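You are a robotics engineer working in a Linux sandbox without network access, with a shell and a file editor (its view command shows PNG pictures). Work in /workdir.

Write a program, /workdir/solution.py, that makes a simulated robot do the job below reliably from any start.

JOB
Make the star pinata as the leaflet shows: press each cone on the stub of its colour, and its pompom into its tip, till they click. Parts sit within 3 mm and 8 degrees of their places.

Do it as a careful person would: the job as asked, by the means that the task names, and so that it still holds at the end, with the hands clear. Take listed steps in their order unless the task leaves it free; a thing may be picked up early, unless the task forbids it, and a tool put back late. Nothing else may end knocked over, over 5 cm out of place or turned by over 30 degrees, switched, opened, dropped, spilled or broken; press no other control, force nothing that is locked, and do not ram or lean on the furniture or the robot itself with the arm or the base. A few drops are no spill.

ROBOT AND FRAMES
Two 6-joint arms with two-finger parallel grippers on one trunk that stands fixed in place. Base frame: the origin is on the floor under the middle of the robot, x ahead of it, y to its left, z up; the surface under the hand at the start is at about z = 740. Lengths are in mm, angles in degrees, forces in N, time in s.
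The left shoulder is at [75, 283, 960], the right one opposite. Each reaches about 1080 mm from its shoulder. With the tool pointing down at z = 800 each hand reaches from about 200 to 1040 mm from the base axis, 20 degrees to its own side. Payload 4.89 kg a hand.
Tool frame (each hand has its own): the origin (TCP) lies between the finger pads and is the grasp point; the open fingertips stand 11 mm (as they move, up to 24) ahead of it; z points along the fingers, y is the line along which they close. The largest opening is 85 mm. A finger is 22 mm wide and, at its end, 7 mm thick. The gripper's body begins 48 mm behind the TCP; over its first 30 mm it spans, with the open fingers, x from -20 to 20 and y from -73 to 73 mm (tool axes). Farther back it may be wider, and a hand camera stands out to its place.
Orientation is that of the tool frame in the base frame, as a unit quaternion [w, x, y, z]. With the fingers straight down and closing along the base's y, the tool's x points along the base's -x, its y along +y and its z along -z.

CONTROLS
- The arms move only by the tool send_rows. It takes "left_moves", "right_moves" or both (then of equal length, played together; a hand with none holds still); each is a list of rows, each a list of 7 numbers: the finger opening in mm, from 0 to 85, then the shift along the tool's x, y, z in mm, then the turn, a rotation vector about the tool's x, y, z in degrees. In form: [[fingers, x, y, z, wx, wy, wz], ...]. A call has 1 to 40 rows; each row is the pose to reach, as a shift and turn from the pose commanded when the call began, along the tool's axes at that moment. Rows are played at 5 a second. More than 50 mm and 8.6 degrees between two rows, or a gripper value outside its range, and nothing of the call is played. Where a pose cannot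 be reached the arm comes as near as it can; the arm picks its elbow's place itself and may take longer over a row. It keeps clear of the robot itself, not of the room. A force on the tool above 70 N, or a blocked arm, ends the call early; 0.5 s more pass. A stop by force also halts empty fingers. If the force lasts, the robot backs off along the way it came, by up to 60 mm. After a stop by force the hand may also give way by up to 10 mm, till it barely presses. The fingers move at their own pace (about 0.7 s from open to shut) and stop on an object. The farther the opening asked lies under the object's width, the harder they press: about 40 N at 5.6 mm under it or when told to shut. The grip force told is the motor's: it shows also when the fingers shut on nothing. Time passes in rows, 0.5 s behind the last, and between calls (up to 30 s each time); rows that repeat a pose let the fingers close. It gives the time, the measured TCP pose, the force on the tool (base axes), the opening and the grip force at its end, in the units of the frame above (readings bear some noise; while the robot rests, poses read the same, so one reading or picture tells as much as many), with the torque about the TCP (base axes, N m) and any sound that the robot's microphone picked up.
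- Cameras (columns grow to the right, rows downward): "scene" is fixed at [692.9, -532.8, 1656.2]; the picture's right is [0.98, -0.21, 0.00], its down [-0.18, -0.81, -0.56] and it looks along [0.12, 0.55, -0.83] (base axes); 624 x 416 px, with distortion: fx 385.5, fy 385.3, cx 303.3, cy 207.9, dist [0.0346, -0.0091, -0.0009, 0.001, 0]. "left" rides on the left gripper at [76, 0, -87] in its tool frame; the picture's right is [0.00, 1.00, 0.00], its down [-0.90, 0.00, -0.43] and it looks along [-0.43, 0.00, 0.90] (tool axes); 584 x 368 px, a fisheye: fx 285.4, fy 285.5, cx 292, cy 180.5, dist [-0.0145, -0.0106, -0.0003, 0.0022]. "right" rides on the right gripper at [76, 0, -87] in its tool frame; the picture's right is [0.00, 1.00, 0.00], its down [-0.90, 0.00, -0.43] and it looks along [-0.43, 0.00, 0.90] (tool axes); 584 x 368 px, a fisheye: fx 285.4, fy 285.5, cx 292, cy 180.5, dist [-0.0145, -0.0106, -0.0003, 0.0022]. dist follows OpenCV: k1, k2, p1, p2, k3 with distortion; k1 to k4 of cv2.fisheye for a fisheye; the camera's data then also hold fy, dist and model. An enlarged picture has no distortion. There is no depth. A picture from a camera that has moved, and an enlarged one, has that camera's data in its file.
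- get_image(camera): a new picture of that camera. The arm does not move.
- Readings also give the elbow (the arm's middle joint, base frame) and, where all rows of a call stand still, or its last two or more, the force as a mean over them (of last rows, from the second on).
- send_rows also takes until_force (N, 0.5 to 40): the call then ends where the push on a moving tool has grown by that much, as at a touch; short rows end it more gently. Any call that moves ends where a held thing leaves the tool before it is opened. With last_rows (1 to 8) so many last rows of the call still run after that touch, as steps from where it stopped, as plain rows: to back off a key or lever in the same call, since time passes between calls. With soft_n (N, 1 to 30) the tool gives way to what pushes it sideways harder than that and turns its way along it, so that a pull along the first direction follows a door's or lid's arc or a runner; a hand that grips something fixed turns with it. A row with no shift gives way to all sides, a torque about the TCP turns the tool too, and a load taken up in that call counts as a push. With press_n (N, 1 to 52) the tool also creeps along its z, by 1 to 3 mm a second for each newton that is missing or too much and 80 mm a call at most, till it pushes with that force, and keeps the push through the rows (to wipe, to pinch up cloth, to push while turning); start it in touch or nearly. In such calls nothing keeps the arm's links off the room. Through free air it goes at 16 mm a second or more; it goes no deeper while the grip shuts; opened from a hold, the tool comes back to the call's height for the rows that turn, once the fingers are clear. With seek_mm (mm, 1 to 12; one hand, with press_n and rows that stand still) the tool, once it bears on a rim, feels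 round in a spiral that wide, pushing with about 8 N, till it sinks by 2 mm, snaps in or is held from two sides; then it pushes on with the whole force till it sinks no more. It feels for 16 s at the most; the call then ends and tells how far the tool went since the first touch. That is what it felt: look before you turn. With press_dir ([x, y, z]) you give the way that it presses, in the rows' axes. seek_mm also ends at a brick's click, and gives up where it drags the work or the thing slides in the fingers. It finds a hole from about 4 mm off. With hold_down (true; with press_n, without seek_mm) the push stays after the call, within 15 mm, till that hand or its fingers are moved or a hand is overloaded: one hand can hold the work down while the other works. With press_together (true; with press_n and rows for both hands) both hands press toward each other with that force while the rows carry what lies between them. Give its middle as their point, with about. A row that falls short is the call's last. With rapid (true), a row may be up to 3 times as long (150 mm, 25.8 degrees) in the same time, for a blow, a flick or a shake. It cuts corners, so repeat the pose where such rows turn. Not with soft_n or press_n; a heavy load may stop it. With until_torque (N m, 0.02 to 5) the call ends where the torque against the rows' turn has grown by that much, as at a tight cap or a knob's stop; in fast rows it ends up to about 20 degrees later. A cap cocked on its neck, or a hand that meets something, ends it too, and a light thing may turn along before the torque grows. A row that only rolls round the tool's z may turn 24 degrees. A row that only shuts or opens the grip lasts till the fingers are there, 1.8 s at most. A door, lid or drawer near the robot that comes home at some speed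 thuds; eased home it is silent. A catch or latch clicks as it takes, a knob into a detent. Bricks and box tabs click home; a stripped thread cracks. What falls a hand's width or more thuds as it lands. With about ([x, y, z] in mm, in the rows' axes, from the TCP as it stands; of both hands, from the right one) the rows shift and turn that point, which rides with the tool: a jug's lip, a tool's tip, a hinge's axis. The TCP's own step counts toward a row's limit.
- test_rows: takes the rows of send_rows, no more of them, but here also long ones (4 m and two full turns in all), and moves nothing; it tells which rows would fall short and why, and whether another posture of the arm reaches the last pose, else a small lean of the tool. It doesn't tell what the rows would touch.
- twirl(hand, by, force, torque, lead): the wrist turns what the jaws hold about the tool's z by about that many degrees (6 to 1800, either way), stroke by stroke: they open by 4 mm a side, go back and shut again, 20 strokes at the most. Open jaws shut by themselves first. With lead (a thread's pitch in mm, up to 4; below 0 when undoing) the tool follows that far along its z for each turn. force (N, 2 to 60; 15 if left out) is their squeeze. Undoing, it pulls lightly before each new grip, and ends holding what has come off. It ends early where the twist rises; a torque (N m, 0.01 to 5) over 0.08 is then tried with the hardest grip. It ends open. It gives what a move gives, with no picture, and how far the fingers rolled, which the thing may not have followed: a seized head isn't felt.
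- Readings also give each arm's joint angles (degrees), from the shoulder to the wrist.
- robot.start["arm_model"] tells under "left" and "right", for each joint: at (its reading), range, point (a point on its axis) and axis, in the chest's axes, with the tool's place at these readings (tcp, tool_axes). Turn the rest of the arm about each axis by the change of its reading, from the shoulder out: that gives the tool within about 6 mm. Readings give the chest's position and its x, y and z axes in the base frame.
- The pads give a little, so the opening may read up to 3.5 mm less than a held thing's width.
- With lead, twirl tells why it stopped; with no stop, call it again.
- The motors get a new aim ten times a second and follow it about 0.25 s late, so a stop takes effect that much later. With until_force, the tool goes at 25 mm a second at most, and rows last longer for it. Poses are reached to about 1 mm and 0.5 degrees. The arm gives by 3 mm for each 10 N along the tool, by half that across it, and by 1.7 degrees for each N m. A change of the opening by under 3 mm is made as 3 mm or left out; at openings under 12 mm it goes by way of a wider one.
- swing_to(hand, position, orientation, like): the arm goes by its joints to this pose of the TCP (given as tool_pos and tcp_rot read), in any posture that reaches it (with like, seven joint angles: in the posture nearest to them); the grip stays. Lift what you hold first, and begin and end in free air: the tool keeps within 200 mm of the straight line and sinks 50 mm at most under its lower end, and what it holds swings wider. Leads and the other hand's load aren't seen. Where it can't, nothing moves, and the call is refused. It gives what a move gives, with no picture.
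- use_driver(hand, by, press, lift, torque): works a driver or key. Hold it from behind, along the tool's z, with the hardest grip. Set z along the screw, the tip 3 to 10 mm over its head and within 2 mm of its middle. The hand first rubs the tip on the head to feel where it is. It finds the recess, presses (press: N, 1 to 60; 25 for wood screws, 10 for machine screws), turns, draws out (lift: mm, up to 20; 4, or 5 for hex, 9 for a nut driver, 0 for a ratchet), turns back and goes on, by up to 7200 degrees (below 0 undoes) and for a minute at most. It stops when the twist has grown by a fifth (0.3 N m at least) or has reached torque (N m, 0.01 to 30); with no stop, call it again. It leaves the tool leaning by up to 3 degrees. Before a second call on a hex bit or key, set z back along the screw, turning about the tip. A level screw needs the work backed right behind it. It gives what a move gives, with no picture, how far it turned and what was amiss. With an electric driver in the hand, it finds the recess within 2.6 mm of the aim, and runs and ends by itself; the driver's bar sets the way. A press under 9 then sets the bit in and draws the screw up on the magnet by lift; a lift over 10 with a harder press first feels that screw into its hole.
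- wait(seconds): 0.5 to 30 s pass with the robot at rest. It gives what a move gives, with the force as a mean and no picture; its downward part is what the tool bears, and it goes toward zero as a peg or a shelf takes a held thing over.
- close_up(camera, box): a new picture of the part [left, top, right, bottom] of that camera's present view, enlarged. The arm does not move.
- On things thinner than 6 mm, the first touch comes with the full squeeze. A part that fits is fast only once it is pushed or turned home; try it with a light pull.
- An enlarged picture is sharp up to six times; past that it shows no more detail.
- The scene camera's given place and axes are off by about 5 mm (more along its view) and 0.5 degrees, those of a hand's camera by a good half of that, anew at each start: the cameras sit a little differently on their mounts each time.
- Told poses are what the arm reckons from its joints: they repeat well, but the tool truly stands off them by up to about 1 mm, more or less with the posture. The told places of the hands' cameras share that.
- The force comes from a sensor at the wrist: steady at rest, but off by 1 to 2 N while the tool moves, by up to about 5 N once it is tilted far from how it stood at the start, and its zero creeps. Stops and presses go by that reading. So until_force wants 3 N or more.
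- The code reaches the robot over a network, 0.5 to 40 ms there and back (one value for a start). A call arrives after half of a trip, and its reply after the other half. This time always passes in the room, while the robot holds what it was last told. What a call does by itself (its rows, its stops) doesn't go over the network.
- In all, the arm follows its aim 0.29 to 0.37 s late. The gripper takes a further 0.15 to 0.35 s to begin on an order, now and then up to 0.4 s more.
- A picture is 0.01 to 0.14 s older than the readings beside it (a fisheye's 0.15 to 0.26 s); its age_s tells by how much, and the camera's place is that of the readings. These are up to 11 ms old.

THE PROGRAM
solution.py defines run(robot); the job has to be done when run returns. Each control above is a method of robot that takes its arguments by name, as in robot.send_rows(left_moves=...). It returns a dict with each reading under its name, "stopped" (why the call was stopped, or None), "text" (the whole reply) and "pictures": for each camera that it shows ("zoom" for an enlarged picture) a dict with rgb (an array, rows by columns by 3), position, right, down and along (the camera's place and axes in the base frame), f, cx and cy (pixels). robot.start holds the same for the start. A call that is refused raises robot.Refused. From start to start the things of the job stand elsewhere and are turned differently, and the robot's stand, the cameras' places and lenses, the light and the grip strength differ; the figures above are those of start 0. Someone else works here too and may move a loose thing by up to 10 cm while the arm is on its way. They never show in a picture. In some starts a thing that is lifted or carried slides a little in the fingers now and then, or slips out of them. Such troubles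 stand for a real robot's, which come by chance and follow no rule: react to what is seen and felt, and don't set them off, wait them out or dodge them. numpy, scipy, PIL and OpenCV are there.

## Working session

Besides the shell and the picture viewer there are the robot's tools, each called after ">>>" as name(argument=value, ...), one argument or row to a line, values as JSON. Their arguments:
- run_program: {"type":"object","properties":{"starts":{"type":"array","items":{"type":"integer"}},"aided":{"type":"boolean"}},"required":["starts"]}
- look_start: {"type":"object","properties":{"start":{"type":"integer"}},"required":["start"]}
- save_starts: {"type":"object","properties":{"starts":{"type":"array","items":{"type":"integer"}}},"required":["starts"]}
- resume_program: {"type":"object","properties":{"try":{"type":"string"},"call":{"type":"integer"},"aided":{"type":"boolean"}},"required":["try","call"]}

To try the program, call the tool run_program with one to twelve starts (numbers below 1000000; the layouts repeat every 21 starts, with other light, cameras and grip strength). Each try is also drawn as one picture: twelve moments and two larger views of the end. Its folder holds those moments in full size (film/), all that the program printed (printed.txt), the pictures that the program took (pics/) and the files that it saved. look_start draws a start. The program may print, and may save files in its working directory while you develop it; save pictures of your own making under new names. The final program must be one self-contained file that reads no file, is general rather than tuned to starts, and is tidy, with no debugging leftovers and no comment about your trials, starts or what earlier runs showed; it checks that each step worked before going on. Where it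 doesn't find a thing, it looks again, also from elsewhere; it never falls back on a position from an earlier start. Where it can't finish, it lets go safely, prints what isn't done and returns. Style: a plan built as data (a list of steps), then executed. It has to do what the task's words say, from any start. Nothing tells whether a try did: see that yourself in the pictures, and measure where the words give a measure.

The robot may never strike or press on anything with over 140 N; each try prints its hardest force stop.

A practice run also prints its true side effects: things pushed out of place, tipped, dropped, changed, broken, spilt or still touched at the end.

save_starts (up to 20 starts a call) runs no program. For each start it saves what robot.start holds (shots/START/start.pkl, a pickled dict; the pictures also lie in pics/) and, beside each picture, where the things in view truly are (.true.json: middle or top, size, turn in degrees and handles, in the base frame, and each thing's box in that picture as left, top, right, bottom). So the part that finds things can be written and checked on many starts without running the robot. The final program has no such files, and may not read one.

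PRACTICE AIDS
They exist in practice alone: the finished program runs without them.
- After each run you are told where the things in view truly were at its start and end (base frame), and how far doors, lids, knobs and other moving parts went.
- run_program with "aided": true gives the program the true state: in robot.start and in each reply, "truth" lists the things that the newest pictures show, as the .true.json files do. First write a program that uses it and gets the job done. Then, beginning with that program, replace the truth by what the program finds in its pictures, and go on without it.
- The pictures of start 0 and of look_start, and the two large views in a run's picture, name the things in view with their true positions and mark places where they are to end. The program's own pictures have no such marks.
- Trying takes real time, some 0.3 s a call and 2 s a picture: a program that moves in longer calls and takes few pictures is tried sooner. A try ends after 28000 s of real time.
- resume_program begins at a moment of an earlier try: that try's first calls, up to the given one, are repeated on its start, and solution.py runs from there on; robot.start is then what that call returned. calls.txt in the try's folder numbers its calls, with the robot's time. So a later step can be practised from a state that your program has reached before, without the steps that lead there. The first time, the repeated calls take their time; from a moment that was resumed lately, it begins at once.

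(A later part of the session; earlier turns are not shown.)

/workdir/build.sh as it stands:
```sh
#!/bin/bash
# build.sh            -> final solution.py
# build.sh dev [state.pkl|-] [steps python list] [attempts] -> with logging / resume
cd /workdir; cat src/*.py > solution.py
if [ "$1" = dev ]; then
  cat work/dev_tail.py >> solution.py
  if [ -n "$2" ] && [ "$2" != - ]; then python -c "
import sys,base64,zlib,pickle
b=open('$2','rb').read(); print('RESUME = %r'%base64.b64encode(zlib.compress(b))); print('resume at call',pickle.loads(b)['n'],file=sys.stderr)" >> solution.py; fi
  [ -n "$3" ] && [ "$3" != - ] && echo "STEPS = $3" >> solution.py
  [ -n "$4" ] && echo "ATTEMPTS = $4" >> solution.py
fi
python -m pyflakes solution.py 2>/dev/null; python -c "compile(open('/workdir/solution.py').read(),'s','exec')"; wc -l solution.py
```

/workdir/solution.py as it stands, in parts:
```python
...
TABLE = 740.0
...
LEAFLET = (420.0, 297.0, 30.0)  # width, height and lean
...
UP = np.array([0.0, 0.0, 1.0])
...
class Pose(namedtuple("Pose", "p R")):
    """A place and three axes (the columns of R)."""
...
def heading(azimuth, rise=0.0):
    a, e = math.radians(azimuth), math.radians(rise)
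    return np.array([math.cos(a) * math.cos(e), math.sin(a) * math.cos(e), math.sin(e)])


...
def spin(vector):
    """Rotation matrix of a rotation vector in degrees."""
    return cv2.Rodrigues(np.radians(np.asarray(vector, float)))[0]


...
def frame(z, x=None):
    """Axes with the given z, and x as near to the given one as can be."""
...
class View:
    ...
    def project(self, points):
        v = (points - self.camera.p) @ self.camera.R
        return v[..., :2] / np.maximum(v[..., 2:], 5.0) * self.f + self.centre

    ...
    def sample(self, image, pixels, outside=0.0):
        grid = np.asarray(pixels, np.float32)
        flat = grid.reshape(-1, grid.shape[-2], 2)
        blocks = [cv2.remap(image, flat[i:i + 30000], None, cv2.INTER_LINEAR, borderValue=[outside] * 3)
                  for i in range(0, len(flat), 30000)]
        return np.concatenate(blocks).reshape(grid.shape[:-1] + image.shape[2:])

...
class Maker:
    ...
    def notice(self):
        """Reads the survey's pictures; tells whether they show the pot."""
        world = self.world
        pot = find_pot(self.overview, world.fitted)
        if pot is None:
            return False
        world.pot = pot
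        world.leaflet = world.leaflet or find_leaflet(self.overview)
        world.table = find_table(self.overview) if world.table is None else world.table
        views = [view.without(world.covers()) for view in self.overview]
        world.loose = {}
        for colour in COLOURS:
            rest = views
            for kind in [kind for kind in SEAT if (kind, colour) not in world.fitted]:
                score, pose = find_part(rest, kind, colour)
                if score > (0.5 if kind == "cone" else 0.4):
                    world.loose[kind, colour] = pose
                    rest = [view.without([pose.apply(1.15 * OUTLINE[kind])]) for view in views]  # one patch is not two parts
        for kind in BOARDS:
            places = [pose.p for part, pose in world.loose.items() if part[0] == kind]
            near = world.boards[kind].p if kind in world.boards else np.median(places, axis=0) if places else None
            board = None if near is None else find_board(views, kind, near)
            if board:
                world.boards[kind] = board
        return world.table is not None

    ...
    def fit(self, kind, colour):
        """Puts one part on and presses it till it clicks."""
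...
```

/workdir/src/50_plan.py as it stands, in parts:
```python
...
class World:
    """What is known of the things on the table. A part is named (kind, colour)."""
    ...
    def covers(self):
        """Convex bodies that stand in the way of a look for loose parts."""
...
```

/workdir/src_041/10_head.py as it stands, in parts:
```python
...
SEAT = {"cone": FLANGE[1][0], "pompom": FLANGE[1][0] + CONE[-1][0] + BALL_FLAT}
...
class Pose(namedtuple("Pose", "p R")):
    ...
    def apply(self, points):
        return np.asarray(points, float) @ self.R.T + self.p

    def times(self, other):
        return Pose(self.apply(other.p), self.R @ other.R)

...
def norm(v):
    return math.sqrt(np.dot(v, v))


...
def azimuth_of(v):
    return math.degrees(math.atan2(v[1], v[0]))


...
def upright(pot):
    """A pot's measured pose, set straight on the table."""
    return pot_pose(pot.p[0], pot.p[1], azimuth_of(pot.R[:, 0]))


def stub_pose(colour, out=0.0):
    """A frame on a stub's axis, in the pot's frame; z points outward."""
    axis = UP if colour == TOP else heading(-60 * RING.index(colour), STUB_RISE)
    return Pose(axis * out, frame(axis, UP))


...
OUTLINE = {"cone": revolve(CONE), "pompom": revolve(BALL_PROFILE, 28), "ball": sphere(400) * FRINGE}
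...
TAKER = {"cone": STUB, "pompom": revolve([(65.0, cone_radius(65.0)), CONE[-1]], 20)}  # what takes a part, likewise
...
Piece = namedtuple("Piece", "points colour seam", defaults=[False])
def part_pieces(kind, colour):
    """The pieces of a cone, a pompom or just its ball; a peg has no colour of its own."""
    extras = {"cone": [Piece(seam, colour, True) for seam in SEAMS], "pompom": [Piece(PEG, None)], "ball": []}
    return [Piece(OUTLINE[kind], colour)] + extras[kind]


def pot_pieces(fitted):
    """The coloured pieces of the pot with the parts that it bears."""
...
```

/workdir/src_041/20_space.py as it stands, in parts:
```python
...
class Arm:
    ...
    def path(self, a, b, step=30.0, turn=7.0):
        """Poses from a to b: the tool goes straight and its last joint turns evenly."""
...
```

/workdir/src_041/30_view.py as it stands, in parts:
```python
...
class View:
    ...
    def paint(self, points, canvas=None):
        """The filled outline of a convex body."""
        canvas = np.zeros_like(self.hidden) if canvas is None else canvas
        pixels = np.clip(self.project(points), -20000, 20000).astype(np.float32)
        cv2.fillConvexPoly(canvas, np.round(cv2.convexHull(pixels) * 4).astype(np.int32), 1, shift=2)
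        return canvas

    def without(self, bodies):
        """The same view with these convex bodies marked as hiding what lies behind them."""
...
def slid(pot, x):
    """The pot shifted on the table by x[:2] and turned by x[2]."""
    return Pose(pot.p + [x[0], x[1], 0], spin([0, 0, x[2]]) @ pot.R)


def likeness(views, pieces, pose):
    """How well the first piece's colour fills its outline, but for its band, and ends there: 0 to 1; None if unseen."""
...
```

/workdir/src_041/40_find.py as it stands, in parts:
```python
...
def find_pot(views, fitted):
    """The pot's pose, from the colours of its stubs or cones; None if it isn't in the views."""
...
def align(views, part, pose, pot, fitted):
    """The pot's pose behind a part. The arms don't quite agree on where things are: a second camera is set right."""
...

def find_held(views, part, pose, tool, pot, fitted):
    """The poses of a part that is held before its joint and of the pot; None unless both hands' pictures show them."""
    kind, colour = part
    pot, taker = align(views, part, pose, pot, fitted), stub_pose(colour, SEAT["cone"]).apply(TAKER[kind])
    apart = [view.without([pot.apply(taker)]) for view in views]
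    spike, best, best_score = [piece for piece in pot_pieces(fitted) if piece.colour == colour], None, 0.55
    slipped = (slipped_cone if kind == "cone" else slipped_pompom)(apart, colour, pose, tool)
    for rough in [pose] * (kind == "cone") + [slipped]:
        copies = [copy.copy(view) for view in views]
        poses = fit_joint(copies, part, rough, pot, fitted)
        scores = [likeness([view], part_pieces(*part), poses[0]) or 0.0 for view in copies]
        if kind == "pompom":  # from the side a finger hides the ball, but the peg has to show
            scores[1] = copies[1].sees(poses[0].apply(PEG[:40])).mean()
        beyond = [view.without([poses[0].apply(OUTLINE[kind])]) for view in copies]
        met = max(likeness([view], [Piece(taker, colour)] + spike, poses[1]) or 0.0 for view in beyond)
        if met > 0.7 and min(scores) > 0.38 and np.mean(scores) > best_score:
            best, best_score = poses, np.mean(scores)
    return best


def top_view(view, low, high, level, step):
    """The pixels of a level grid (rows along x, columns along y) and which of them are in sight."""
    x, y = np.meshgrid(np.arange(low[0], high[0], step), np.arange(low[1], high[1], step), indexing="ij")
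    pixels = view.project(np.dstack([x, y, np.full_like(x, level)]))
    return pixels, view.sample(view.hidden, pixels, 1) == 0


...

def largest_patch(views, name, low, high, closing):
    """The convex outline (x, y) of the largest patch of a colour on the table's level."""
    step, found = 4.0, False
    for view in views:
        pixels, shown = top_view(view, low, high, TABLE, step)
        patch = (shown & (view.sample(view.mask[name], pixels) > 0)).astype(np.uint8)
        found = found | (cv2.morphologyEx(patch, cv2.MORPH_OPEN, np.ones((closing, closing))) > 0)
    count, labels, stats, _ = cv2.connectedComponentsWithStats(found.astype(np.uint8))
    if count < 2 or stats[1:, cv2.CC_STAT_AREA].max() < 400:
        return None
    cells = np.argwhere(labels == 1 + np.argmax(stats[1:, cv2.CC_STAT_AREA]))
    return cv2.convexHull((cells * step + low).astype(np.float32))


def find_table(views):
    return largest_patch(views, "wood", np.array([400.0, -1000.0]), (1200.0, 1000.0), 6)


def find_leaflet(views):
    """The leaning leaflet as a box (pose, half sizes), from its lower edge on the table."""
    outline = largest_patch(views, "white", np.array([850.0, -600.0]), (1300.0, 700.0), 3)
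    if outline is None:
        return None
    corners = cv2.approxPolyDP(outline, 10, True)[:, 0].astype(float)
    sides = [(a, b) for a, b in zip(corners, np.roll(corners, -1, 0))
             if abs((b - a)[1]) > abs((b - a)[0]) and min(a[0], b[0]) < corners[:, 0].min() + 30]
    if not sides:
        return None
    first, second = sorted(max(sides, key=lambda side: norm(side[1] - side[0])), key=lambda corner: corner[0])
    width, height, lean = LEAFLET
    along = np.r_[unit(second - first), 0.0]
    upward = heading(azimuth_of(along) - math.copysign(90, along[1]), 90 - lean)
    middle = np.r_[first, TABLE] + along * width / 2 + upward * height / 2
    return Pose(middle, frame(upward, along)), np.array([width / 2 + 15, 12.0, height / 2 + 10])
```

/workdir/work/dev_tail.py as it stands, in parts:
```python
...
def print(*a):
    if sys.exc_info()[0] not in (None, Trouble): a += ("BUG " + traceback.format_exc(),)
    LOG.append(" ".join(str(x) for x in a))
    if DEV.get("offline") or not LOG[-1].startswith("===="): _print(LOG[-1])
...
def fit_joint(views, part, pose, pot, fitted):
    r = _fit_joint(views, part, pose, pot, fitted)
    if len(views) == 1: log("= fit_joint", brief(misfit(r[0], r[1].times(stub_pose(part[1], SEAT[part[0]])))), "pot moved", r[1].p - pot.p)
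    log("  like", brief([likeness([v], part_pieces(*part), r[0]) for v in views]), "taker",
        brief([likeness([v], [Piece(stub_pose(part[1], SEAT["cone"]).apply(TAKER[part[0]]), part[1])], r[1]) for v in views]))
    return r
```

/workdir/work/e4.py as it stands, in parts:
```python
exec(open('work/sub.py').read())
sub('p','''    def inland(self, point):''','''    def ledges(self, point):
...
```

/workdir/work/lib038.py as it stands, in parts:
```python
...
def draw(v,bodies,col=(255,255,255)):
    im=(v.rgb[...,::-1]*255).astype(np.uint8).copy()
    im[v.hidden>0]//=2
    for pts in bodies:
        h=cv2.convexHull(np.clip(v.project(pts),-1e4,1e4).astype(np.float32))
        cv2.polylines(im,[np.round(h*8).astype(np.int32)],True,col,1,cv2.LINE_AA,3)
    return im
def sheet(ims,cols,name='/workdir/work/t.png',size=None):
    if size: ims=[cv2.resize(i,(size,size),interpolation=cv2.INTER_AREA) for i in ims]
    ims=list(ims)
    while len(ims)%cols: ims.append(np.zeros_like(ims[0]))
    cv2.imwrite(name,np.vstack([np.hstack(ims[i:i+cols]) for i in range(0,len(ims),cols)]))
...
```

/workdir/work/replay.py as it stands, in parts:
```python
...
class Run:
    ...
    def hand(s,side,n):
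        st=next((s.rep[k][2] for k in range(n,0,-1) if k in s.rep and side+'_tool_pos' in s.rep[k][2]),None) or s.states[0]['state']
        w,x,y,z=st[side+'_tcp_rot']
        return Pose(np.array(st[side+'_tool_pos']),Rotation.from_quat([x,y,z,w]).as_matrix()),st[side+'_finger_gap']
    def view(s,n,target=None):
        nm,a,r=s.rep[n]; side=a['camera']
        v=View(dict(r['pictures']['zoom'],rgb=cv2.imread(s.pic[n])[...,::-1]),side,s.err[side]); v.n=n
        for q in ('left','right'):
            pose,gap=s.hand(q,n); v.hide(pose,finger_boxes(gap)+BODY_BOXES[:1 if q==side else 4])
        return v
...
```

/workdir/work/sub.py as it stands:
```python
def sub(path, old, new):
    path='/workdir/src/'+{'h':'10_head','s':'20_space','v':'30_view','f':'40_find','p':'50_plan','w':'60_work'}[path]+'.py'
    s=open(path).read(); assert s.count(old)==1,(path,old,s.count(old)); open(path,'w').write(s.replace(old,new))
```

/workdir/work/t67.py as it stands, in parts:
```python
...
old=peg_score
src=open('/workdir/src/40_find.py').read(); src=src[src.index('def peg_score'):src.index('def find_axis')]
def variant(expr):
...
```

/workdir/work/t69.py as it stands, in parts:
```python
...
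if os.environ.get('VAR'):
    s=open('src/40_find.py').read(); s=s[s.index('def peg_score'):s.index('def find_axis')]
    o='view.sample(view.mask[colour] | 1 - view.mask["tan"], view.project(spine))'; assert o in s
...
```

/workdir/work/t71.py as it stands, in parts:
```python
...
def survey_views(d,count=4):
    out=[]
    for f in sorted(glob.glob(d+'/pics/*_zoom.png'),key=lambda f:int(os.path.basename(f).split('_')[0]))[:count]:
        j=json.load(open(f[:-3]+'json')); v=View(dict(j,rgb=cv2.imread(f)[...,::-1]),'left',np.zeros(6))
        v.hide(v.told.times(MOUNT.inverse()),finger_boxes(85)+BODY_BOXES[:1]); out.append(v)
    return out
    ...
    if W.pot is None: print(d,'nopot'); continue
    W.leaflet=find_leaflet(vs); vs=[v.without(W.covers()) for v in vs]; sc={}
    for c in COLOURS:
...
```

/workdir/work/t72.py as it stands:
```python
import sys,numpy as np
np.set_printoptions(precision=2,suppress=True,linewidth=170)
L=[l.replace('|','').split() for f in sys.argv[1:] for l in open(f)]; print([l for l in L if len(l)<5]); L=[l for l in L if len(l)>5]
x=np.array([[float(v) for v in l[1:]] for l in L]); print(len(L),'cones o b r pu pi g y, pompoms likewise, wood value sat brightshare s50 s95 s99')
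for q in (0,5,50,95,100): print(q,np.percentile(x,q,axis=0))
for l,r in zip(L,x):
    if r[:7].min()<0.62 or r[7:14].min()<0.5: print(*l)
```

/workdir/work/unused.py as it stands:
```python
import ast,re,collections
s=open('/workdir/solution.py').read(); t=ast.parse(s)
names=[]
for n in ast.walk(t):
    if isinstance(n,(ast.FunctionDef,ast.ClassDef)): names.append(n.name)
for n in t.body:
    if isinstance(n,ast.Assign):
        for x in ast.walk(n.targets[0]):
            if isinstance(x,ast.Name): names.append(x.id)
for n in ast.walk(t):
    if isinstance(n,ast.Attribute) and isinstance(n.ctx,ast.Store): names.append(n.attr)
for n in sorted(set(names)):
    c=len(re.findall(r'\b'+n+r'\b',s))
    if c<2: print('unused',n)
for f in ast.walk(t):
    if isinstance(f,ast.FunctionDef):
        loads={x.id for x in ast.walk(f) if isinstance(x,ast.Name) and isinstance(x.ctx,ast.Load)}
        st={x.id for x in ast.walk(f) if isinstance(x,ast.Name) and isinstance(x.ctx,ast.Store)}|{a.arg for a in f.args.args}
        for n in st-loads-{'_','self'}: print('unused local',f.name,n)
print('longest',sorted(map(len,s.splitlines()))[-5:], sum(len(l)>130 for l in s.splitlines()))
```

View /workdir/work/t.png

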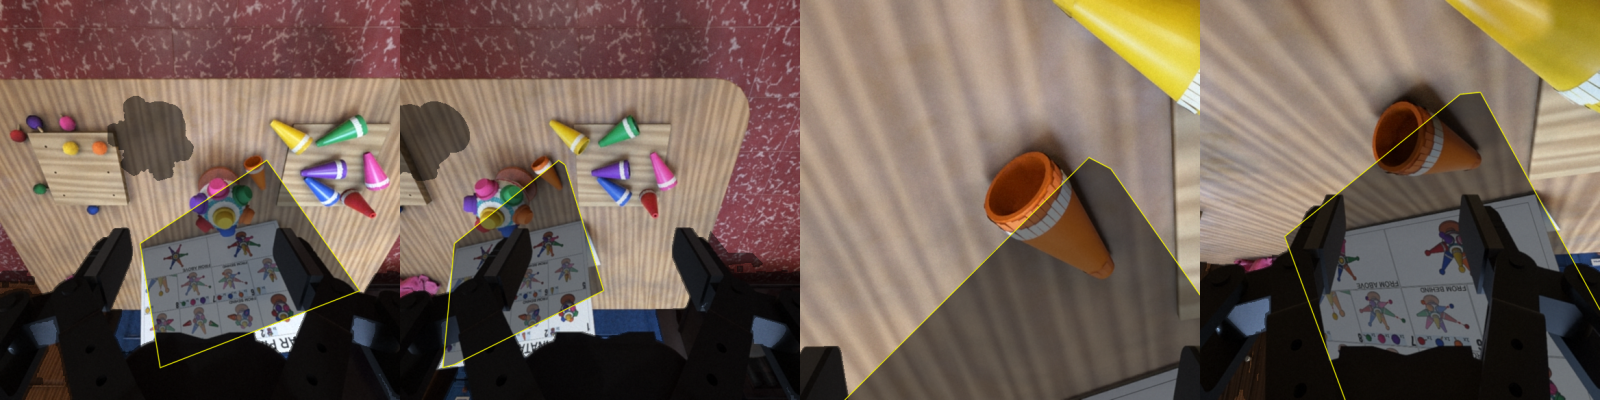

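```bash
cd /workdir && cat > work/t78.py <<'EOF'
import sys; A=sys.argv[1:]; sys.argv=sys.argv[:1]
exec(open('/workdir/work/t71.py').read())
def fill(vs,L):
    pose,half=L; c=pose.apply(list(itertools.product((-210,210),[0],(-148,148)))); a=b=0
    for v in vs:
        m=(v.paint(c)>0)&(v.hidden==0); a+=(m&(v.mask['white']>0)).sum(); b+=m.sum()
    return a/max(b,1)
def txt(vs,L): return '%6.0f %5.0f %5.1f %.2f'%(*L[0].p[:2],azimuth_of(L[0].z),fill(vs,L)) if L else '  none none none 0'
for d in sorted(glob.glob('/workdir/runs/0[34][0-9]_start*'))[int(A[0])::2]:
    vs=survey_views(d); W=World(); W.pot=find_pot(vs,[])
    if W.pot is None: continue
    bare=[v.without(W.covers()) for v in vs]
    print('%2d %-16s'%(int(d.split('start')[1])%21,os.path.basename(d)),txt(bare,find_leaflet(vs)),'|',txt(bare,find_leaflet(bare)),'| pot %.0f %.0f'%tuple(W.pot.p[:2]),flush=True)
EOF
(timeout 560 python work/t78.py 0 > work/lA.txt & timeout 560 python work/t78.py 1 > work/lB.txt; wait); sort -n work/lA.txt work/lB.txt | awk '{k=$1; if (c[k]++<2 || $6<0.6 || $11<0.6 || ($5-$10)^2>9) print}'
```

```text
 0 032_start0         1146    58  20.7 0.77 |   1146    58  20.7 0.77 | pot 780 23
 0 033_start21        1137    44  16.5 0.81 |   1137    44  16.5 0.81 | pot 781 20
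 1 030_start1         1137    89 -10.6 0.81 |   1137    89 -10.6 0.81 | pot 791 23
 1 031_start1         1139    88 -10.9 0.81 |   1139    88 -10.9 0.81 | pot 791 23
 2 031_start2         1070   -12  -1.7 0.83 |   1070   -12  -1.7 0.83 | pot 797 78
 2 033_start23        1066   -31  -0.6 0.86 |   1066   -31  -0.6 0.86 | pot 793 81
 3 031_start3         1152   -61  12.6 0.50 |   1152   -61  12.6 0.50 | pot 859 80
 3 032_start3         1153   -64  12.8 0.50 |   1153   -64  12.8 0.50 | pot 859 79
 3 034_start24        1151   -63  13.4 0.49 |   1151   -63  13.4 0.49 | pot 855 84
 3 037_start45        1149   -24  12.9 0.59 |   1149   -24  12.9 0.59 | pot 858 88
 3 041_start108       1156   -53  12.4 0.53 |   1156   -53  12.4 0.53 | pot 859 85
 4 030_start4         1079   116  11.0 0.81 |   1079   116  11.0 0.81 | pot 769 36
 4 031_start4         1080   118  10.0 0.81 |   1080   118  10.0 0.81 | pot 769 36
 5 031_start5         1063   -64  -8.7 0.83 |   1063   -64  -8.7 0.83 | pot 811 -21
 5 033_start26        1056   -82  -7.8 0.83 |   1056   -82  -7.8 0.83 | pot 812 -19
 6 031_start6         1103   -48 -11.0 0.66 |   1103   -48 -11.0 0.66 | pot 812 -1
 6 032_start6         1096   -44  -9.1 0.64 |   1096   -44  -9.1 0.64 | pot 812 -1
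 7 030_start7         1132   156  -9.0 0.73 |   1132   156  -9.0 0.73 | pot 850 107
 7 031_start7         1132   160  -9.1 0.73 |   1132   160  -9.1 0.73 | pot 850 107
 8 031_start8         1076   238  -7.7 0.71 |   1076   238  -7.7 0.71 | pot 803 115
 8 033_start29        1080   232  -9.0 0.83 |   1080   232  -9.0 0.83 | pot 803 116
 9 031_start9         1101   -97  10.6 0.85 |   1101   -97  10.6 0.85 | pot 765 -122
 9 033_start30        1097   -85  10.5 0.79 |   1097   -85  10.5 0.79 | pot 760 -120
10 031_start10        1086   -33  18.1 0.81 |   1086   -33  18.1 0.81 | pot 764 -57
10 033_start31        1088   -31  18.8 0.81 |   1088   -31  18.8 0.81 | pot 765 -53
11 031_start11        1146   179   3.8 0.78 |   1146   179   3.8 0.78 | pot 820 153
11 033_start32        1129   -48   6.8 0.37 |   1129   -48   6.8 0.37 | pot 820 150
11 035_start53        1148    12   9.0 0.53 |   1148    12   9.0 0.53 | pot 824 149
12 031_start12        1111   236  -8.8 0.77 |   1111   236  -8.8 0.77 | pot 798 33
12 033_start33        1115   232  -8.7 0.81 |   1115   232  -8.7 0.81 | pot 805 32
13 032_start13        1064   156  -8.9 0.84 |   1064   156  -8.9 0.84 | pot 789 142
13 034_start34        1062   147  -9.5 0.84 |   1062   147  -9.5 0.84 | pot 788 144
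14 032_start14        1124    16  11.2 0.83 |   1124    16  11.2 0.83 | pot 794 10
14 033_start35        1119    27  12.4 0.80 |   1119    27  12.4 0.80 | pot 791 14
15 032_start15        1061    -9 -11.5 0.85 |   1061    -9 -11.5 0.85 | pot 855 -38
15 034_start36        1046    67 -26.6 0.69 |   1065     1 -12.7 0.84 | pot 857 -35
16 032_start16        1174   -27  25.2 0.54 |   1174   -27  25.2 0.54 | pot 776 98
16 034_start37        1128    75  16.1 0.70 |   1128    75  16.1 0.70 | pot 780 94
17 032_start17        1109   128  27.4 0.71 |   1136   165  15.1 0.78 | pot 897 179
17 033_start38        1067    97  13.4 0.58 |   1104   147   3.3 0.68 | pot 899 177
17 034_start59        1078     4  16.8 0.43 |   1099   148   4.1 0.67 | pot 896 183
17 035_start80        1076   124  14.9 0.65 |   1110   151   6.2 0.74 | pot 896 178
17 039_start840017    1113   132  24.7 0.72 |   1136   168  14.8 0.77 | pot 895 181
18 032_start18        1135   310  -3.0 0.60 |   1135   310  -3.0 0.60 | pot 858 83
18 034_start39        1134   180  -1.6 0.77 |   1134   180  -1.6 0.77 | pot 853 80
19 033_start40        1179  -193  31.4 0.61 |   1179  -193  31.4 0.61 | pot 854 54
19 034_start61        1168   -61  16.3 0.73 |   1168   -61  16.3 0.73 | pot 859 59
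19 037_start82        1192  -209  25.6 0.47 |   1192  -209  25.6 0.47 | pot 856 58
20 035_start20        1131   140   8.7 0.76 |   1131   140   8.7 0.76 | pot 810 -11
20 038_start41        1168   -57  12.5 0.44 |   1168   -57  12.5 0.44 | pot 812 -8
```

```bash
cd /workdir && grep -n "taker" -B8 -A4 work/dev_tail.py | head -50; cat > work/t79.py <<'EOF'
exec(open('/workdir/work/replay.py').read())
R=Run('042_start101'); ims=[]
for k,n,note in R.notes:
    if k!='measure' or n<205: continue
    part,load=note['load']; views=[R.view(n),R.view(n+1)]; tool=R.hand(views[0].side,n)[0]; pose=tool.times(load); fitted=note['fitted']; kind,colour=part
    pot, taker = align(views, part, pose, upright(note['pot']), fitted), stub_pose(colour, SEAT["cone"]).apply(TAKER[kind])
    spike=[piece for piece in pot_pieces(fitted) if piece.colour == colour]
    poses=fit_joint(views,part,pose,pot,fitted); beyond=[v.without([poses[0].apply(OUTLINE[kind])]) for v in views]
    print(n,part,[likeness([v],[Piece(taker,colour)]+spike,poses[1]) for v in beyond],[likeness([v],part_pieces(*part),poses[0]) for v in views])
    if len(ims)<8:
      for v in beyond:
        im=draw(v,[poses[1].apply(taker)]); ims.append(im); im=im.copy(); im[v.mask[colour]>0]=(0,255,0); ims.append(im)
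sheet(ims,4,size=400)
EOF
python work/t79.py
```

```text
185-    finally:
186-        if not DEV.get("offline"): open("log.txt", "w").write("\n".join(LOG) + "\n"); pickle.dump(DEV["replies"], open("replies.pkl", "wb")); pickle.dump(DEV["notes"], open("notes.pkl", "wb"))
187-
188-
189-_fit_joint = fit_joint
190-def fit_joint(views, part, pose, pot, fitted):
191-    r = _fit_joint(views, part, pose, pot, fitted)
192-    if len(views) == 1: log("= fit_joint", brief(misfit(r[0], r[1].times(stub_pose(part[1], SEAT[part[0]])))), "pot moved", r[1].p - pot.p)
193:    log("  like", brief([likeness([v], part_pieces(*part), r[0]) for v in views]), "taker",
194-        brief([likeness([v], [Piece(stub_pose(part[1], SEAT["cone"]).apply(TAKER[part[0]]), part[1])], r[1]) for v in views]))
195-    return r
211 ('cone', 'blue') [None, 0.6274867914682669] [0.8772202727634483, 0.8225233593792689]
215 ('cone', 'blue') [None, 0.5643505556969542] [0.8858839050131926, 0.882161368744553]
242 ('cone', 'blue') [0.9890158172231986, 0.8383908578488147] [0.8597536212264789, 0.9387420006736275]
```

View /workdir/work/t.png

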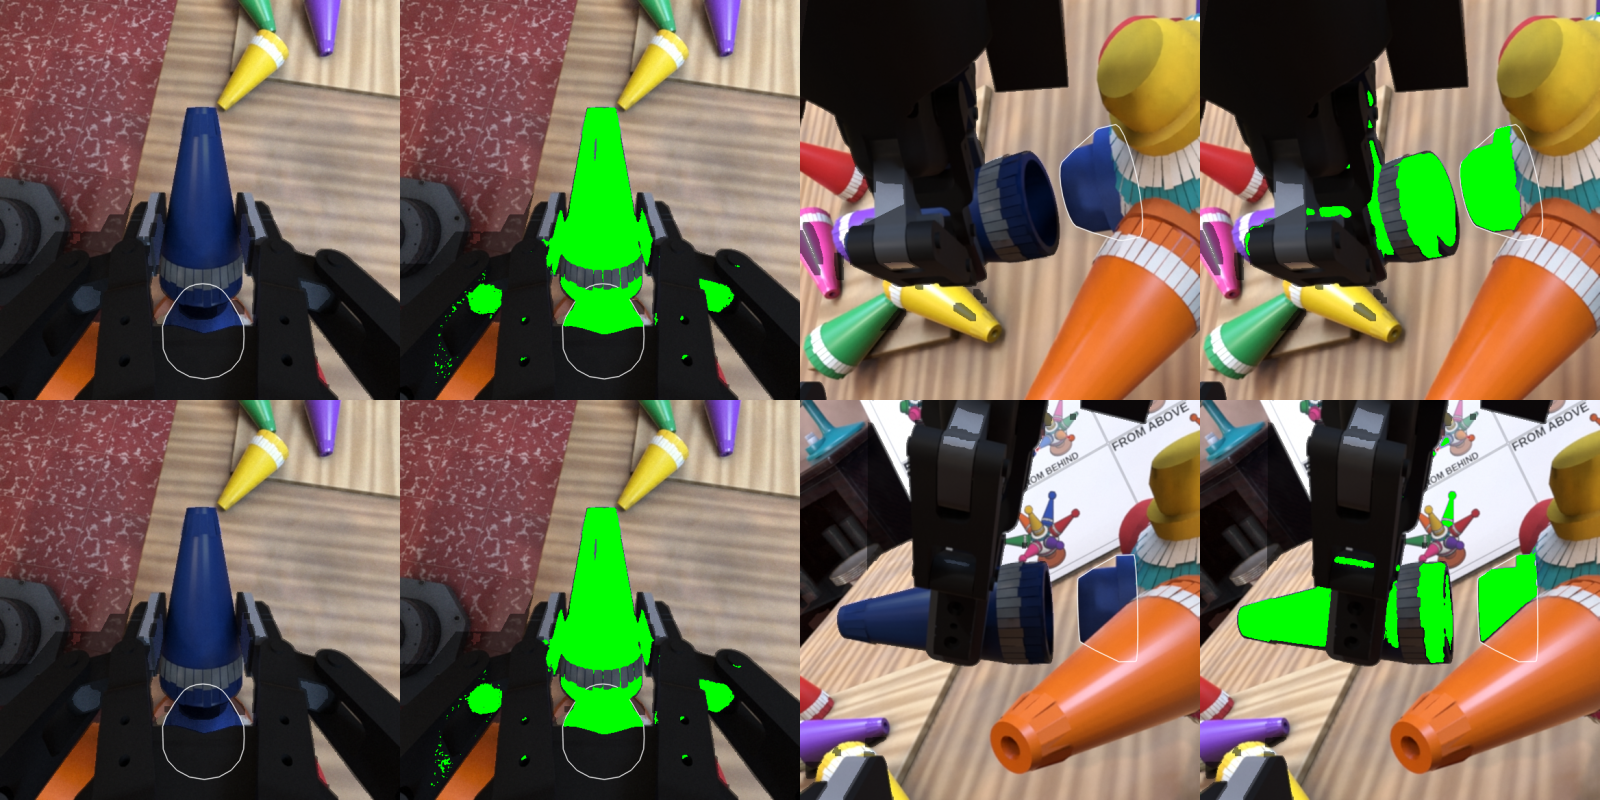

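```bash
cd /workdir && cat > work/t80.py <<'EOF'
import sys; A=sys.argv[1:]; sys.argv=sys.argv[:1]
exec(open('/workdir/work/t71.py').read())
ims=[]
for name in A:
    vs=survey_views('/workdir/runs/'+name); W=World(); W.pot=find_pot(vs,[]); vs=[v.without(W.covers()) for v in vs]
    t=time.time(); pose,half=find_leaflet(vs); print(name,pose.p.round(),'%.1f'%azimuth_of(pose.z),'%.1fs'%(time.time()-t))
    for v in (vs[0],vs[2]):
        im=draw(v,[pose.apply(list(itertools.product((-210,210),[0],(-148,148))))],(0,255,255)); im[(v.mask['white']>0)&(v.hidden==0),0]=0; ims.append(im)
sheet(ims,4,size=380)
EOF
python work/t80.py 033_start32 038_start41 037_start82 032_start3 032_start18 034_start59
```

```text
033_start32 [1129.  -48.  869.] 6.8 0.0s
038_start41 [1168.  -57.  869.] 12.5 0.0s
037_start82 [1192. -209.  869.] 25.6 0.0s
032_start3 [1153.  -64.  869.] 12.8 0.0s
032_start18 [1135.  310.  869.] -3.0 0.0s
034_start59 [1099.  148.  869.] 4.1 0.0s
```

View /workdir/work/t.png

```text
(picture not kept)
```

```bash
cd /workdir && md5sum solution.py && diff -rq src src_041; python - <<'EOF'
exec(open('work/sub.py').read())
s=open('src/40_find.py').read()
i=s.index('def largest_patch(')
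s=s[:i]+'''def find_table(views):
    """The convex outline (x, y) of the largest patch of wood on the table's level."""
    low, high, step, found = np.array([400.0, -1000.0]), (1200.0, 1000.0), 4.0, False
    for view in views:
        pixels, shown = top_view(view, low, high, TABLE, step)
        patch = (shown & (view.sample(view.mask["wood"], pixels) > 0)).astype(np.uint8)
        found = found | (cv2.morphologyEx(patch, cv2.MORPH_OPEN, np.ones((6, 6))) > 0)
    count, labels, stats, _ = cv2.connectedComponentsWithStats(found.astype(np.uint8))
    if count < 2 or stats[1:, cv2.CC_STAT_AREA].max() < 400:
        return None
    cells = np.argwhere(labels == 1 + np.argmax(stats[1:, cv2.CC_STAT_AREA]))
    return cv2.convexHull((cells * step + low).astype(np.float32))


def find_leaflet(views):
    """The leaning leaflet as a box (pose, half sizes), white inside its rim and not outside; None if there is none."""
    width, height, lean = LEAFLET
    half, upward = np.array([width, 0.0, height]) / 2, heading(0, 90 - lean)
    rim = np.array([[u, 0, v] for u, v in itertools.product(np.linspace(-1, 1, 9), repeat=2) if 1 in (abs(u), abs(v))])
    whites = [(2 * view.mask["white"].astype(np.float32) - 1) * (view.hidden == 0) for view in views]
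    score, pose = 0.0, Pose(np.array([1100.0, 0.0, TABLE + half[2] * upward[2]]), frame(upward, heading(90)))
    for step, deep, wide, turns in ((20.0, 10, 25, 9), (4.0, 6, 6, 6)):
        places = pose.p + step * np.array(list(itertools.product(range(-deep, deep + 1), range(-wide, wide + 1), [0])))
        fits = []
        for axes in (spin(UP * turn * step / 4) @ pose.R for turn in range(-turns, turns + 1)):
            inner, outer = (np.mean([view.sample(white, view.project(places[:, None] + rim * (half + out) @ axes.T))
                                     for view, white in zip(views, whites)], (0, 2)) for out in (-step - 2, step + 2))
            fits.append(((inner - outer).max(), Pose(places[np.argmax(inner - outer)], axes)))
        score, pose = max(fits, key=lambda fit: fit[0])
    return (pose, half + [15, 12, 10]) if score > 0.25 else None
'''
open('src/40_find.py','w').write(s)
sub('w','''        world.leaflet = world.leaflet or find_leaflet(self.overview)
''','''        world.leaflet = world.leaflet or find_leaflet([view.without(world.covers()) for view in self.overview])
''')
EOF
cat > work/t78.py <<'EOF'
import sys; A=sys.argv[1:]; sys.argv=sys.argv[:1]
exec(open('/workdir/work/t71.py').read())
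src=open('/workdir/src/40_find.py').read(); exec(src[src.index('def find_leaflet'):].replace('return (pose, half + [15, 12, 10]) if score > 0.25 else None','return pose,score'))
def fill(vs,pose):
    c=pose.apply(list(itertools.product((-210,210),[0],(-148,148)))); a=b=0
    for v in vs:
        m=(v.paint(c)>0)&(v.hidden==0); a+=(m&(v.mask['white']>0)).sum(); b+=m.sum()
    return a/max(b,1)
for d in sorted(glob.glob('/workdir/runs/0[34][0-9]_start*'))[int(A[0])::2]:
    vs=survey_views(d); W=World(); W.pot=find_pot(vs,[])
    if W.pot is None: continue
    bare=[v.without(W.covers()) for v in vs]; t=time.process_time(); pose,score=find_leaflet(bare)
    print('%2d %-16s'%(int(d.split('start')[1])%21,os.path.basename(d)),'%6.0f %5.0f %5.1f %.2f %.2f %.1f'%(*pose.p[:2],azimuth_of(pose.z),fill(bare,pose),score,time.process_time()-t),flush=True)
EOF
(timeout 560 python work/t78.py 0 > work/lA.txt & timeout 560 python work/t78.py 1 > work/lB.txt; wait); python - <<'EOF'
import numpy as np
np.set_printoptions(precision=2,suppress=True,linewidth=170)
L=[l.split() for f in 'AB' for l in open(f'/workdir/work/l{f}.txt')]; print(len(L))
for k in range(21):
    x=np.array([[float(v) for v in l[2:]] for l in L if int(l[0])==k]); print(k,len(x),'median',np.median(x,0)[:3],'range',np.ptp(x,axis=0)[:3],'min fill, score',x.min(0)[3:5],'t',x[:,5].max())
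EOF
```

```text
0e369e5a38c029559ce8620a1b7af228  solution.py
115
0 5 median [1144.   56.   21.] range [8. 8. 1.] min fill, score [0.77 0.82] t 0.3
1 7 median [1136.   88.  -10.] range [4. 4. 2.] min fill, score [0.74 0.79] t 0.3
2 6 median [1064.  -28.   -1.] range [4. 4. 1.] min fill, score [0.83 0.89] t 0.3
3 6 median [1152.   84.    5.] range [4. 8. 1.] min fill, score [0.68 0.74] t 0.3
4 7 median [1080.  116.   10.] range [8. 8. 2.] min fill, score [0.81 0.83] t 0.3
5 8 median [1060.  -80.   -9.] range [8. 8. 0.] min fill, score [0.81 0.85] t 0.3
6 6 median [1124.  -80.  -18.] range [4. 8. 3.] min fill, score [0.71 0.65] t 0.3
7 8 median [1124.  114.   -8.] range [4. 4. 0.] min fill, score [0.77 0.89] t 0.3
8 4 median [1074.  212.   -8.] range [4. 4. 1.] min fill, score [0.75 0.83] t 0.3
9 4 median [1098.   -92.    10.5] range [4. 4. 1.] min fill, score [0.79 0.9 ] t 0.3
10 4 median [1084.  -16.   18.] range [4. 4. 1.] min fill, score [0.83 0.91] t 0.3
11 4 median [1144.  178.    4.] range [4. 8. 1.] min fill, score [0.71 0.7 ] t 0.3
12 5 median [1108.  200.   -8.] range [4. 8. 1.] min fill, score [0.77 0.83] t 0.3
13 4 median [1058.  136.   -8.] range [8. 0. 0.] min fill, score [0.83 0.86] t 0.3
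14 5 median [1124.   20.   12.] range [8. 4. 1.] min fill, score [0.81 0.94] t 0.3
15 4 median [1060.    -4.   -11.5] range [4. 8. 2.] min fill, score [0.83 0.76] t 0.3
16 6 median [1142.    92.    20.5] range [4. 8. 1.] min fill, score [0.72 0.78] t 0.3
17 7 median [1136.  164.   16.] range [12.  4.  1.] min fill, score [0.76 0.62] t 0.3
18 5 median [1128.  184.   -2.] range [4. 4. 2.] min fill, score [0.78 0.8 ] t 0.3
19 7 median [1164.  -60.   16.] range [12.  4.  3.] min fill, score [0.71 0.61] t 0.3
20 3 median [1132.  136.    9.] range [4. 0. 0.] min fill, score [0.74 0.88] t 0.3
```

```bash
cd /workdir && python - <<'EOF'
exec(open('work/sub.py').read())
sub('f','''def find_held(views, part, pose, tool, pot, fitted):
''','''def taker_likeness(view, taker, pot, fitted):
    """How well a view shows the piece of the pot that is to take a part, as far as nearer spikes leave it in sight."""
    def depth(piece):
        return norm(pot.apply(piece.points.mean(0)) - view.camera.p)

    pieces = pot_pieces(fitted)
    nearer = [pot.apply(piece.points) for piece in pieces if piece.colour != taker.colour and depth(piece) < depth(taker)]
    return likeness([view.without(nearer)], [taker] + [piece for piece in pieces if piece.colour == taker.colour], pot) or 0.0


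def find_held(views, part, pose, tool, pot, fitted):
''')
sub('f','''    apart = [view.without([pot.apply(taker)]) for view in views]
    spike, best, best_score = [piece for piece in pot_pieces(fitted) if piece.colour == colour], None, 0.55
''','''    apart, best, best_score = [view.without([pot.apply(taker)]) for view in views], None, 0.55
''')
sub('f','''        met = max(likeness([view], [Piece(taker, colour)] + spike, poses[1]) or 0.0 for view in beyond)
''','''        met = max(taker_likeness(view, Piece(taker, colour), poses[1], fitted) for view in beyond)
''')
EOF
cat > work/t81.py <<'EOF'
exec(open('/workdir/work/replay.py').read())
rows=[]
for name in sys.argv[1:]:
  R=Run(name)
  for k,n,note in R.notes:
    if k!='measure' or n not in R.pic or n+1 not in R.pic: continue
    part,load=note['load']; views=[R.view(n),R.view(n+1)]; tool=R.hand(views[0].side,n)[0]; pose=tool.times(load); fitted=note['fitted']; kind,colour=part
    pot, taker = align(views, part, pose, upright(note['pot']), fitted), stub_pose(colour, SEAT["cone"]).apply(TAKER[kind])
    spike=[piece for piece in pot_pieces(fitted) if piece.colour == colour]
    poses=fit_joint(views,part,pose,pot,fitted); beyond=[v.without([poses[0].apply(OUTLINE[kind])]) for v in views]
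    a=max(likeness([v],[Piece(taker,colour)]+spike,poses[1]) or 0 for v in beyond); b=max(taker_likeness(v,Piece(taker,colour),poses[1],fitted) for v in beyond)
    off=slid(poses[1],[0,0,5 if kind=='pompom' else 10]); c=max(taker_likeness(v,Piece(taker,colour),off,fitted) for v in beyond); d=max(likeness([v],[Piece(taker,colour)]+spike,off) or 0 for v in beyond)
    rows.append((a,b,d,c))
    if min(a,b)<0.75: print(name,n,part,'%.2f -> %.2f'%(a,b),flush=True)
print(len(rows),'old,new at fit; old,new at a wrong pose'); print(np.percentile(rows,[0,5,50,95,100],axis=0).round(2))
EOF
(timeout 560 python work/t81.py 042_start101 040_start21019 040_start630014 037_start82 037_start65 037_start60 > work/mA.txt & timeout 560 python work/t81.py 037_start43 037_start45 037_start46 037_start49 037_start55 037_start57 > work/mB.txt; wait); cat work/mA.txt work/mB.txt
```

```text
042_start101 211 ('cone', 'blue') 0.63 -> 0.72
042_start101 215 ('cone', 'blue') 0.56 -> 0.88
143 old,new at fit; old,new at a wrong pose
[[0.56 0.72 0.4  0.41]
 [0.87 0.88 0.48 0.49]
 [0.96 0.96 0.57 0.58]
 [0.98 0.98 0.97 0.97]
 [0.99 0.99 0.98 0.98]]
146 old,new at fit; old,new at a wrong pose
[[0.75 0.77 0.47 0.47]
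 [0.87 0.9  0.51 0.51]
 [0.96 0.96 0.6  0.6 ]
 [0.98 0.98 0.97 0.97]
 [0.99 0.99 0.98 0.98]]
```

```bash
cd /workdir && cp work/sA.txt work/sA_041.txt; cp work/sB.txt work/sB_041.txt; sed -i 's/W.leaflet=find_leaflet(vs); vs=/W.leaflet=find_leaflet([v.without(W.covers()) for v in vs]); vs=/' work/t71.py; (timeout 570 python work/t71.py 0 > work/sA.txt & timeout 570 python work/t71.py 1 > work/sB.txt; wait); python work/t72.py work/sA.txt work/sB.txt
```

```text
[['/workdir/runs/036_start49', 'nopot']]
115 cones o b r pu pi g y, pompoms likewise, wood value sat brightshare s50 s95 s99
0 [0.7  0.74 0.67 0.7  0.59 0.71 0.67 0.57 0.62 0.59 0.52 0.61 0.57 0.61 0.51 0.28 0.   0.   0.   0.  ]
5 [0.74 0.76 0.74 0.75 0.73 0.79 0.73 0.65 0.65 0.71 0.55 0.69 0.65 0.69 0.55 0.31 0.   0.   0.   0.  ]
50 [0.85 0.88 0.87 0.85 0.9  0.92 0.87 0.81 0.81 0.85 0.74 0.8  0.81 0.83 0.63 0.39 0.   0.   0.   0.  ]
95 [0.92 0.93 0.94 0.9  0.94 0.96 0.94 0.91 0.9  0.93 0.83 0.91 0.92 0.93 0.73 0.46 0.16 0.38 0.44 0.51]
100 [0.94 0.94 0.95 0.92 0.95 0.97 0.95 0.92 0.92 0.96 0.85 0.93 0.94 0.95 0.8  0.49 0.27 0.47 0.52 0.6 ]
035_start82 0.73 0.87 0.92 0.86 0.59 0.80 0.80 0.78 0.85 0.85 0.73 0.77 0.79 0.72 0.71 0.29 0.15 0.24 0.30 0.35
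037_start82 0.74 0.87 0.92 0.87 0.61 0.81 0.80 0.79 0.86 0.84 0.72 0.75 0.78 0.70 0.70 0.28 0.14 0.24 0.30 0.35
```

```bash
cd /workdir && ./build.sh && python work/unused.py && cp -r src src_043 && cp solution.py work/final_043.py && md5sum solution.py
```

```text
2190 solution.py
longest [129, 129, 130, 130, 130] 0
e0b7ee0d91fb9cba62b921f4853449cb  solution.py
```

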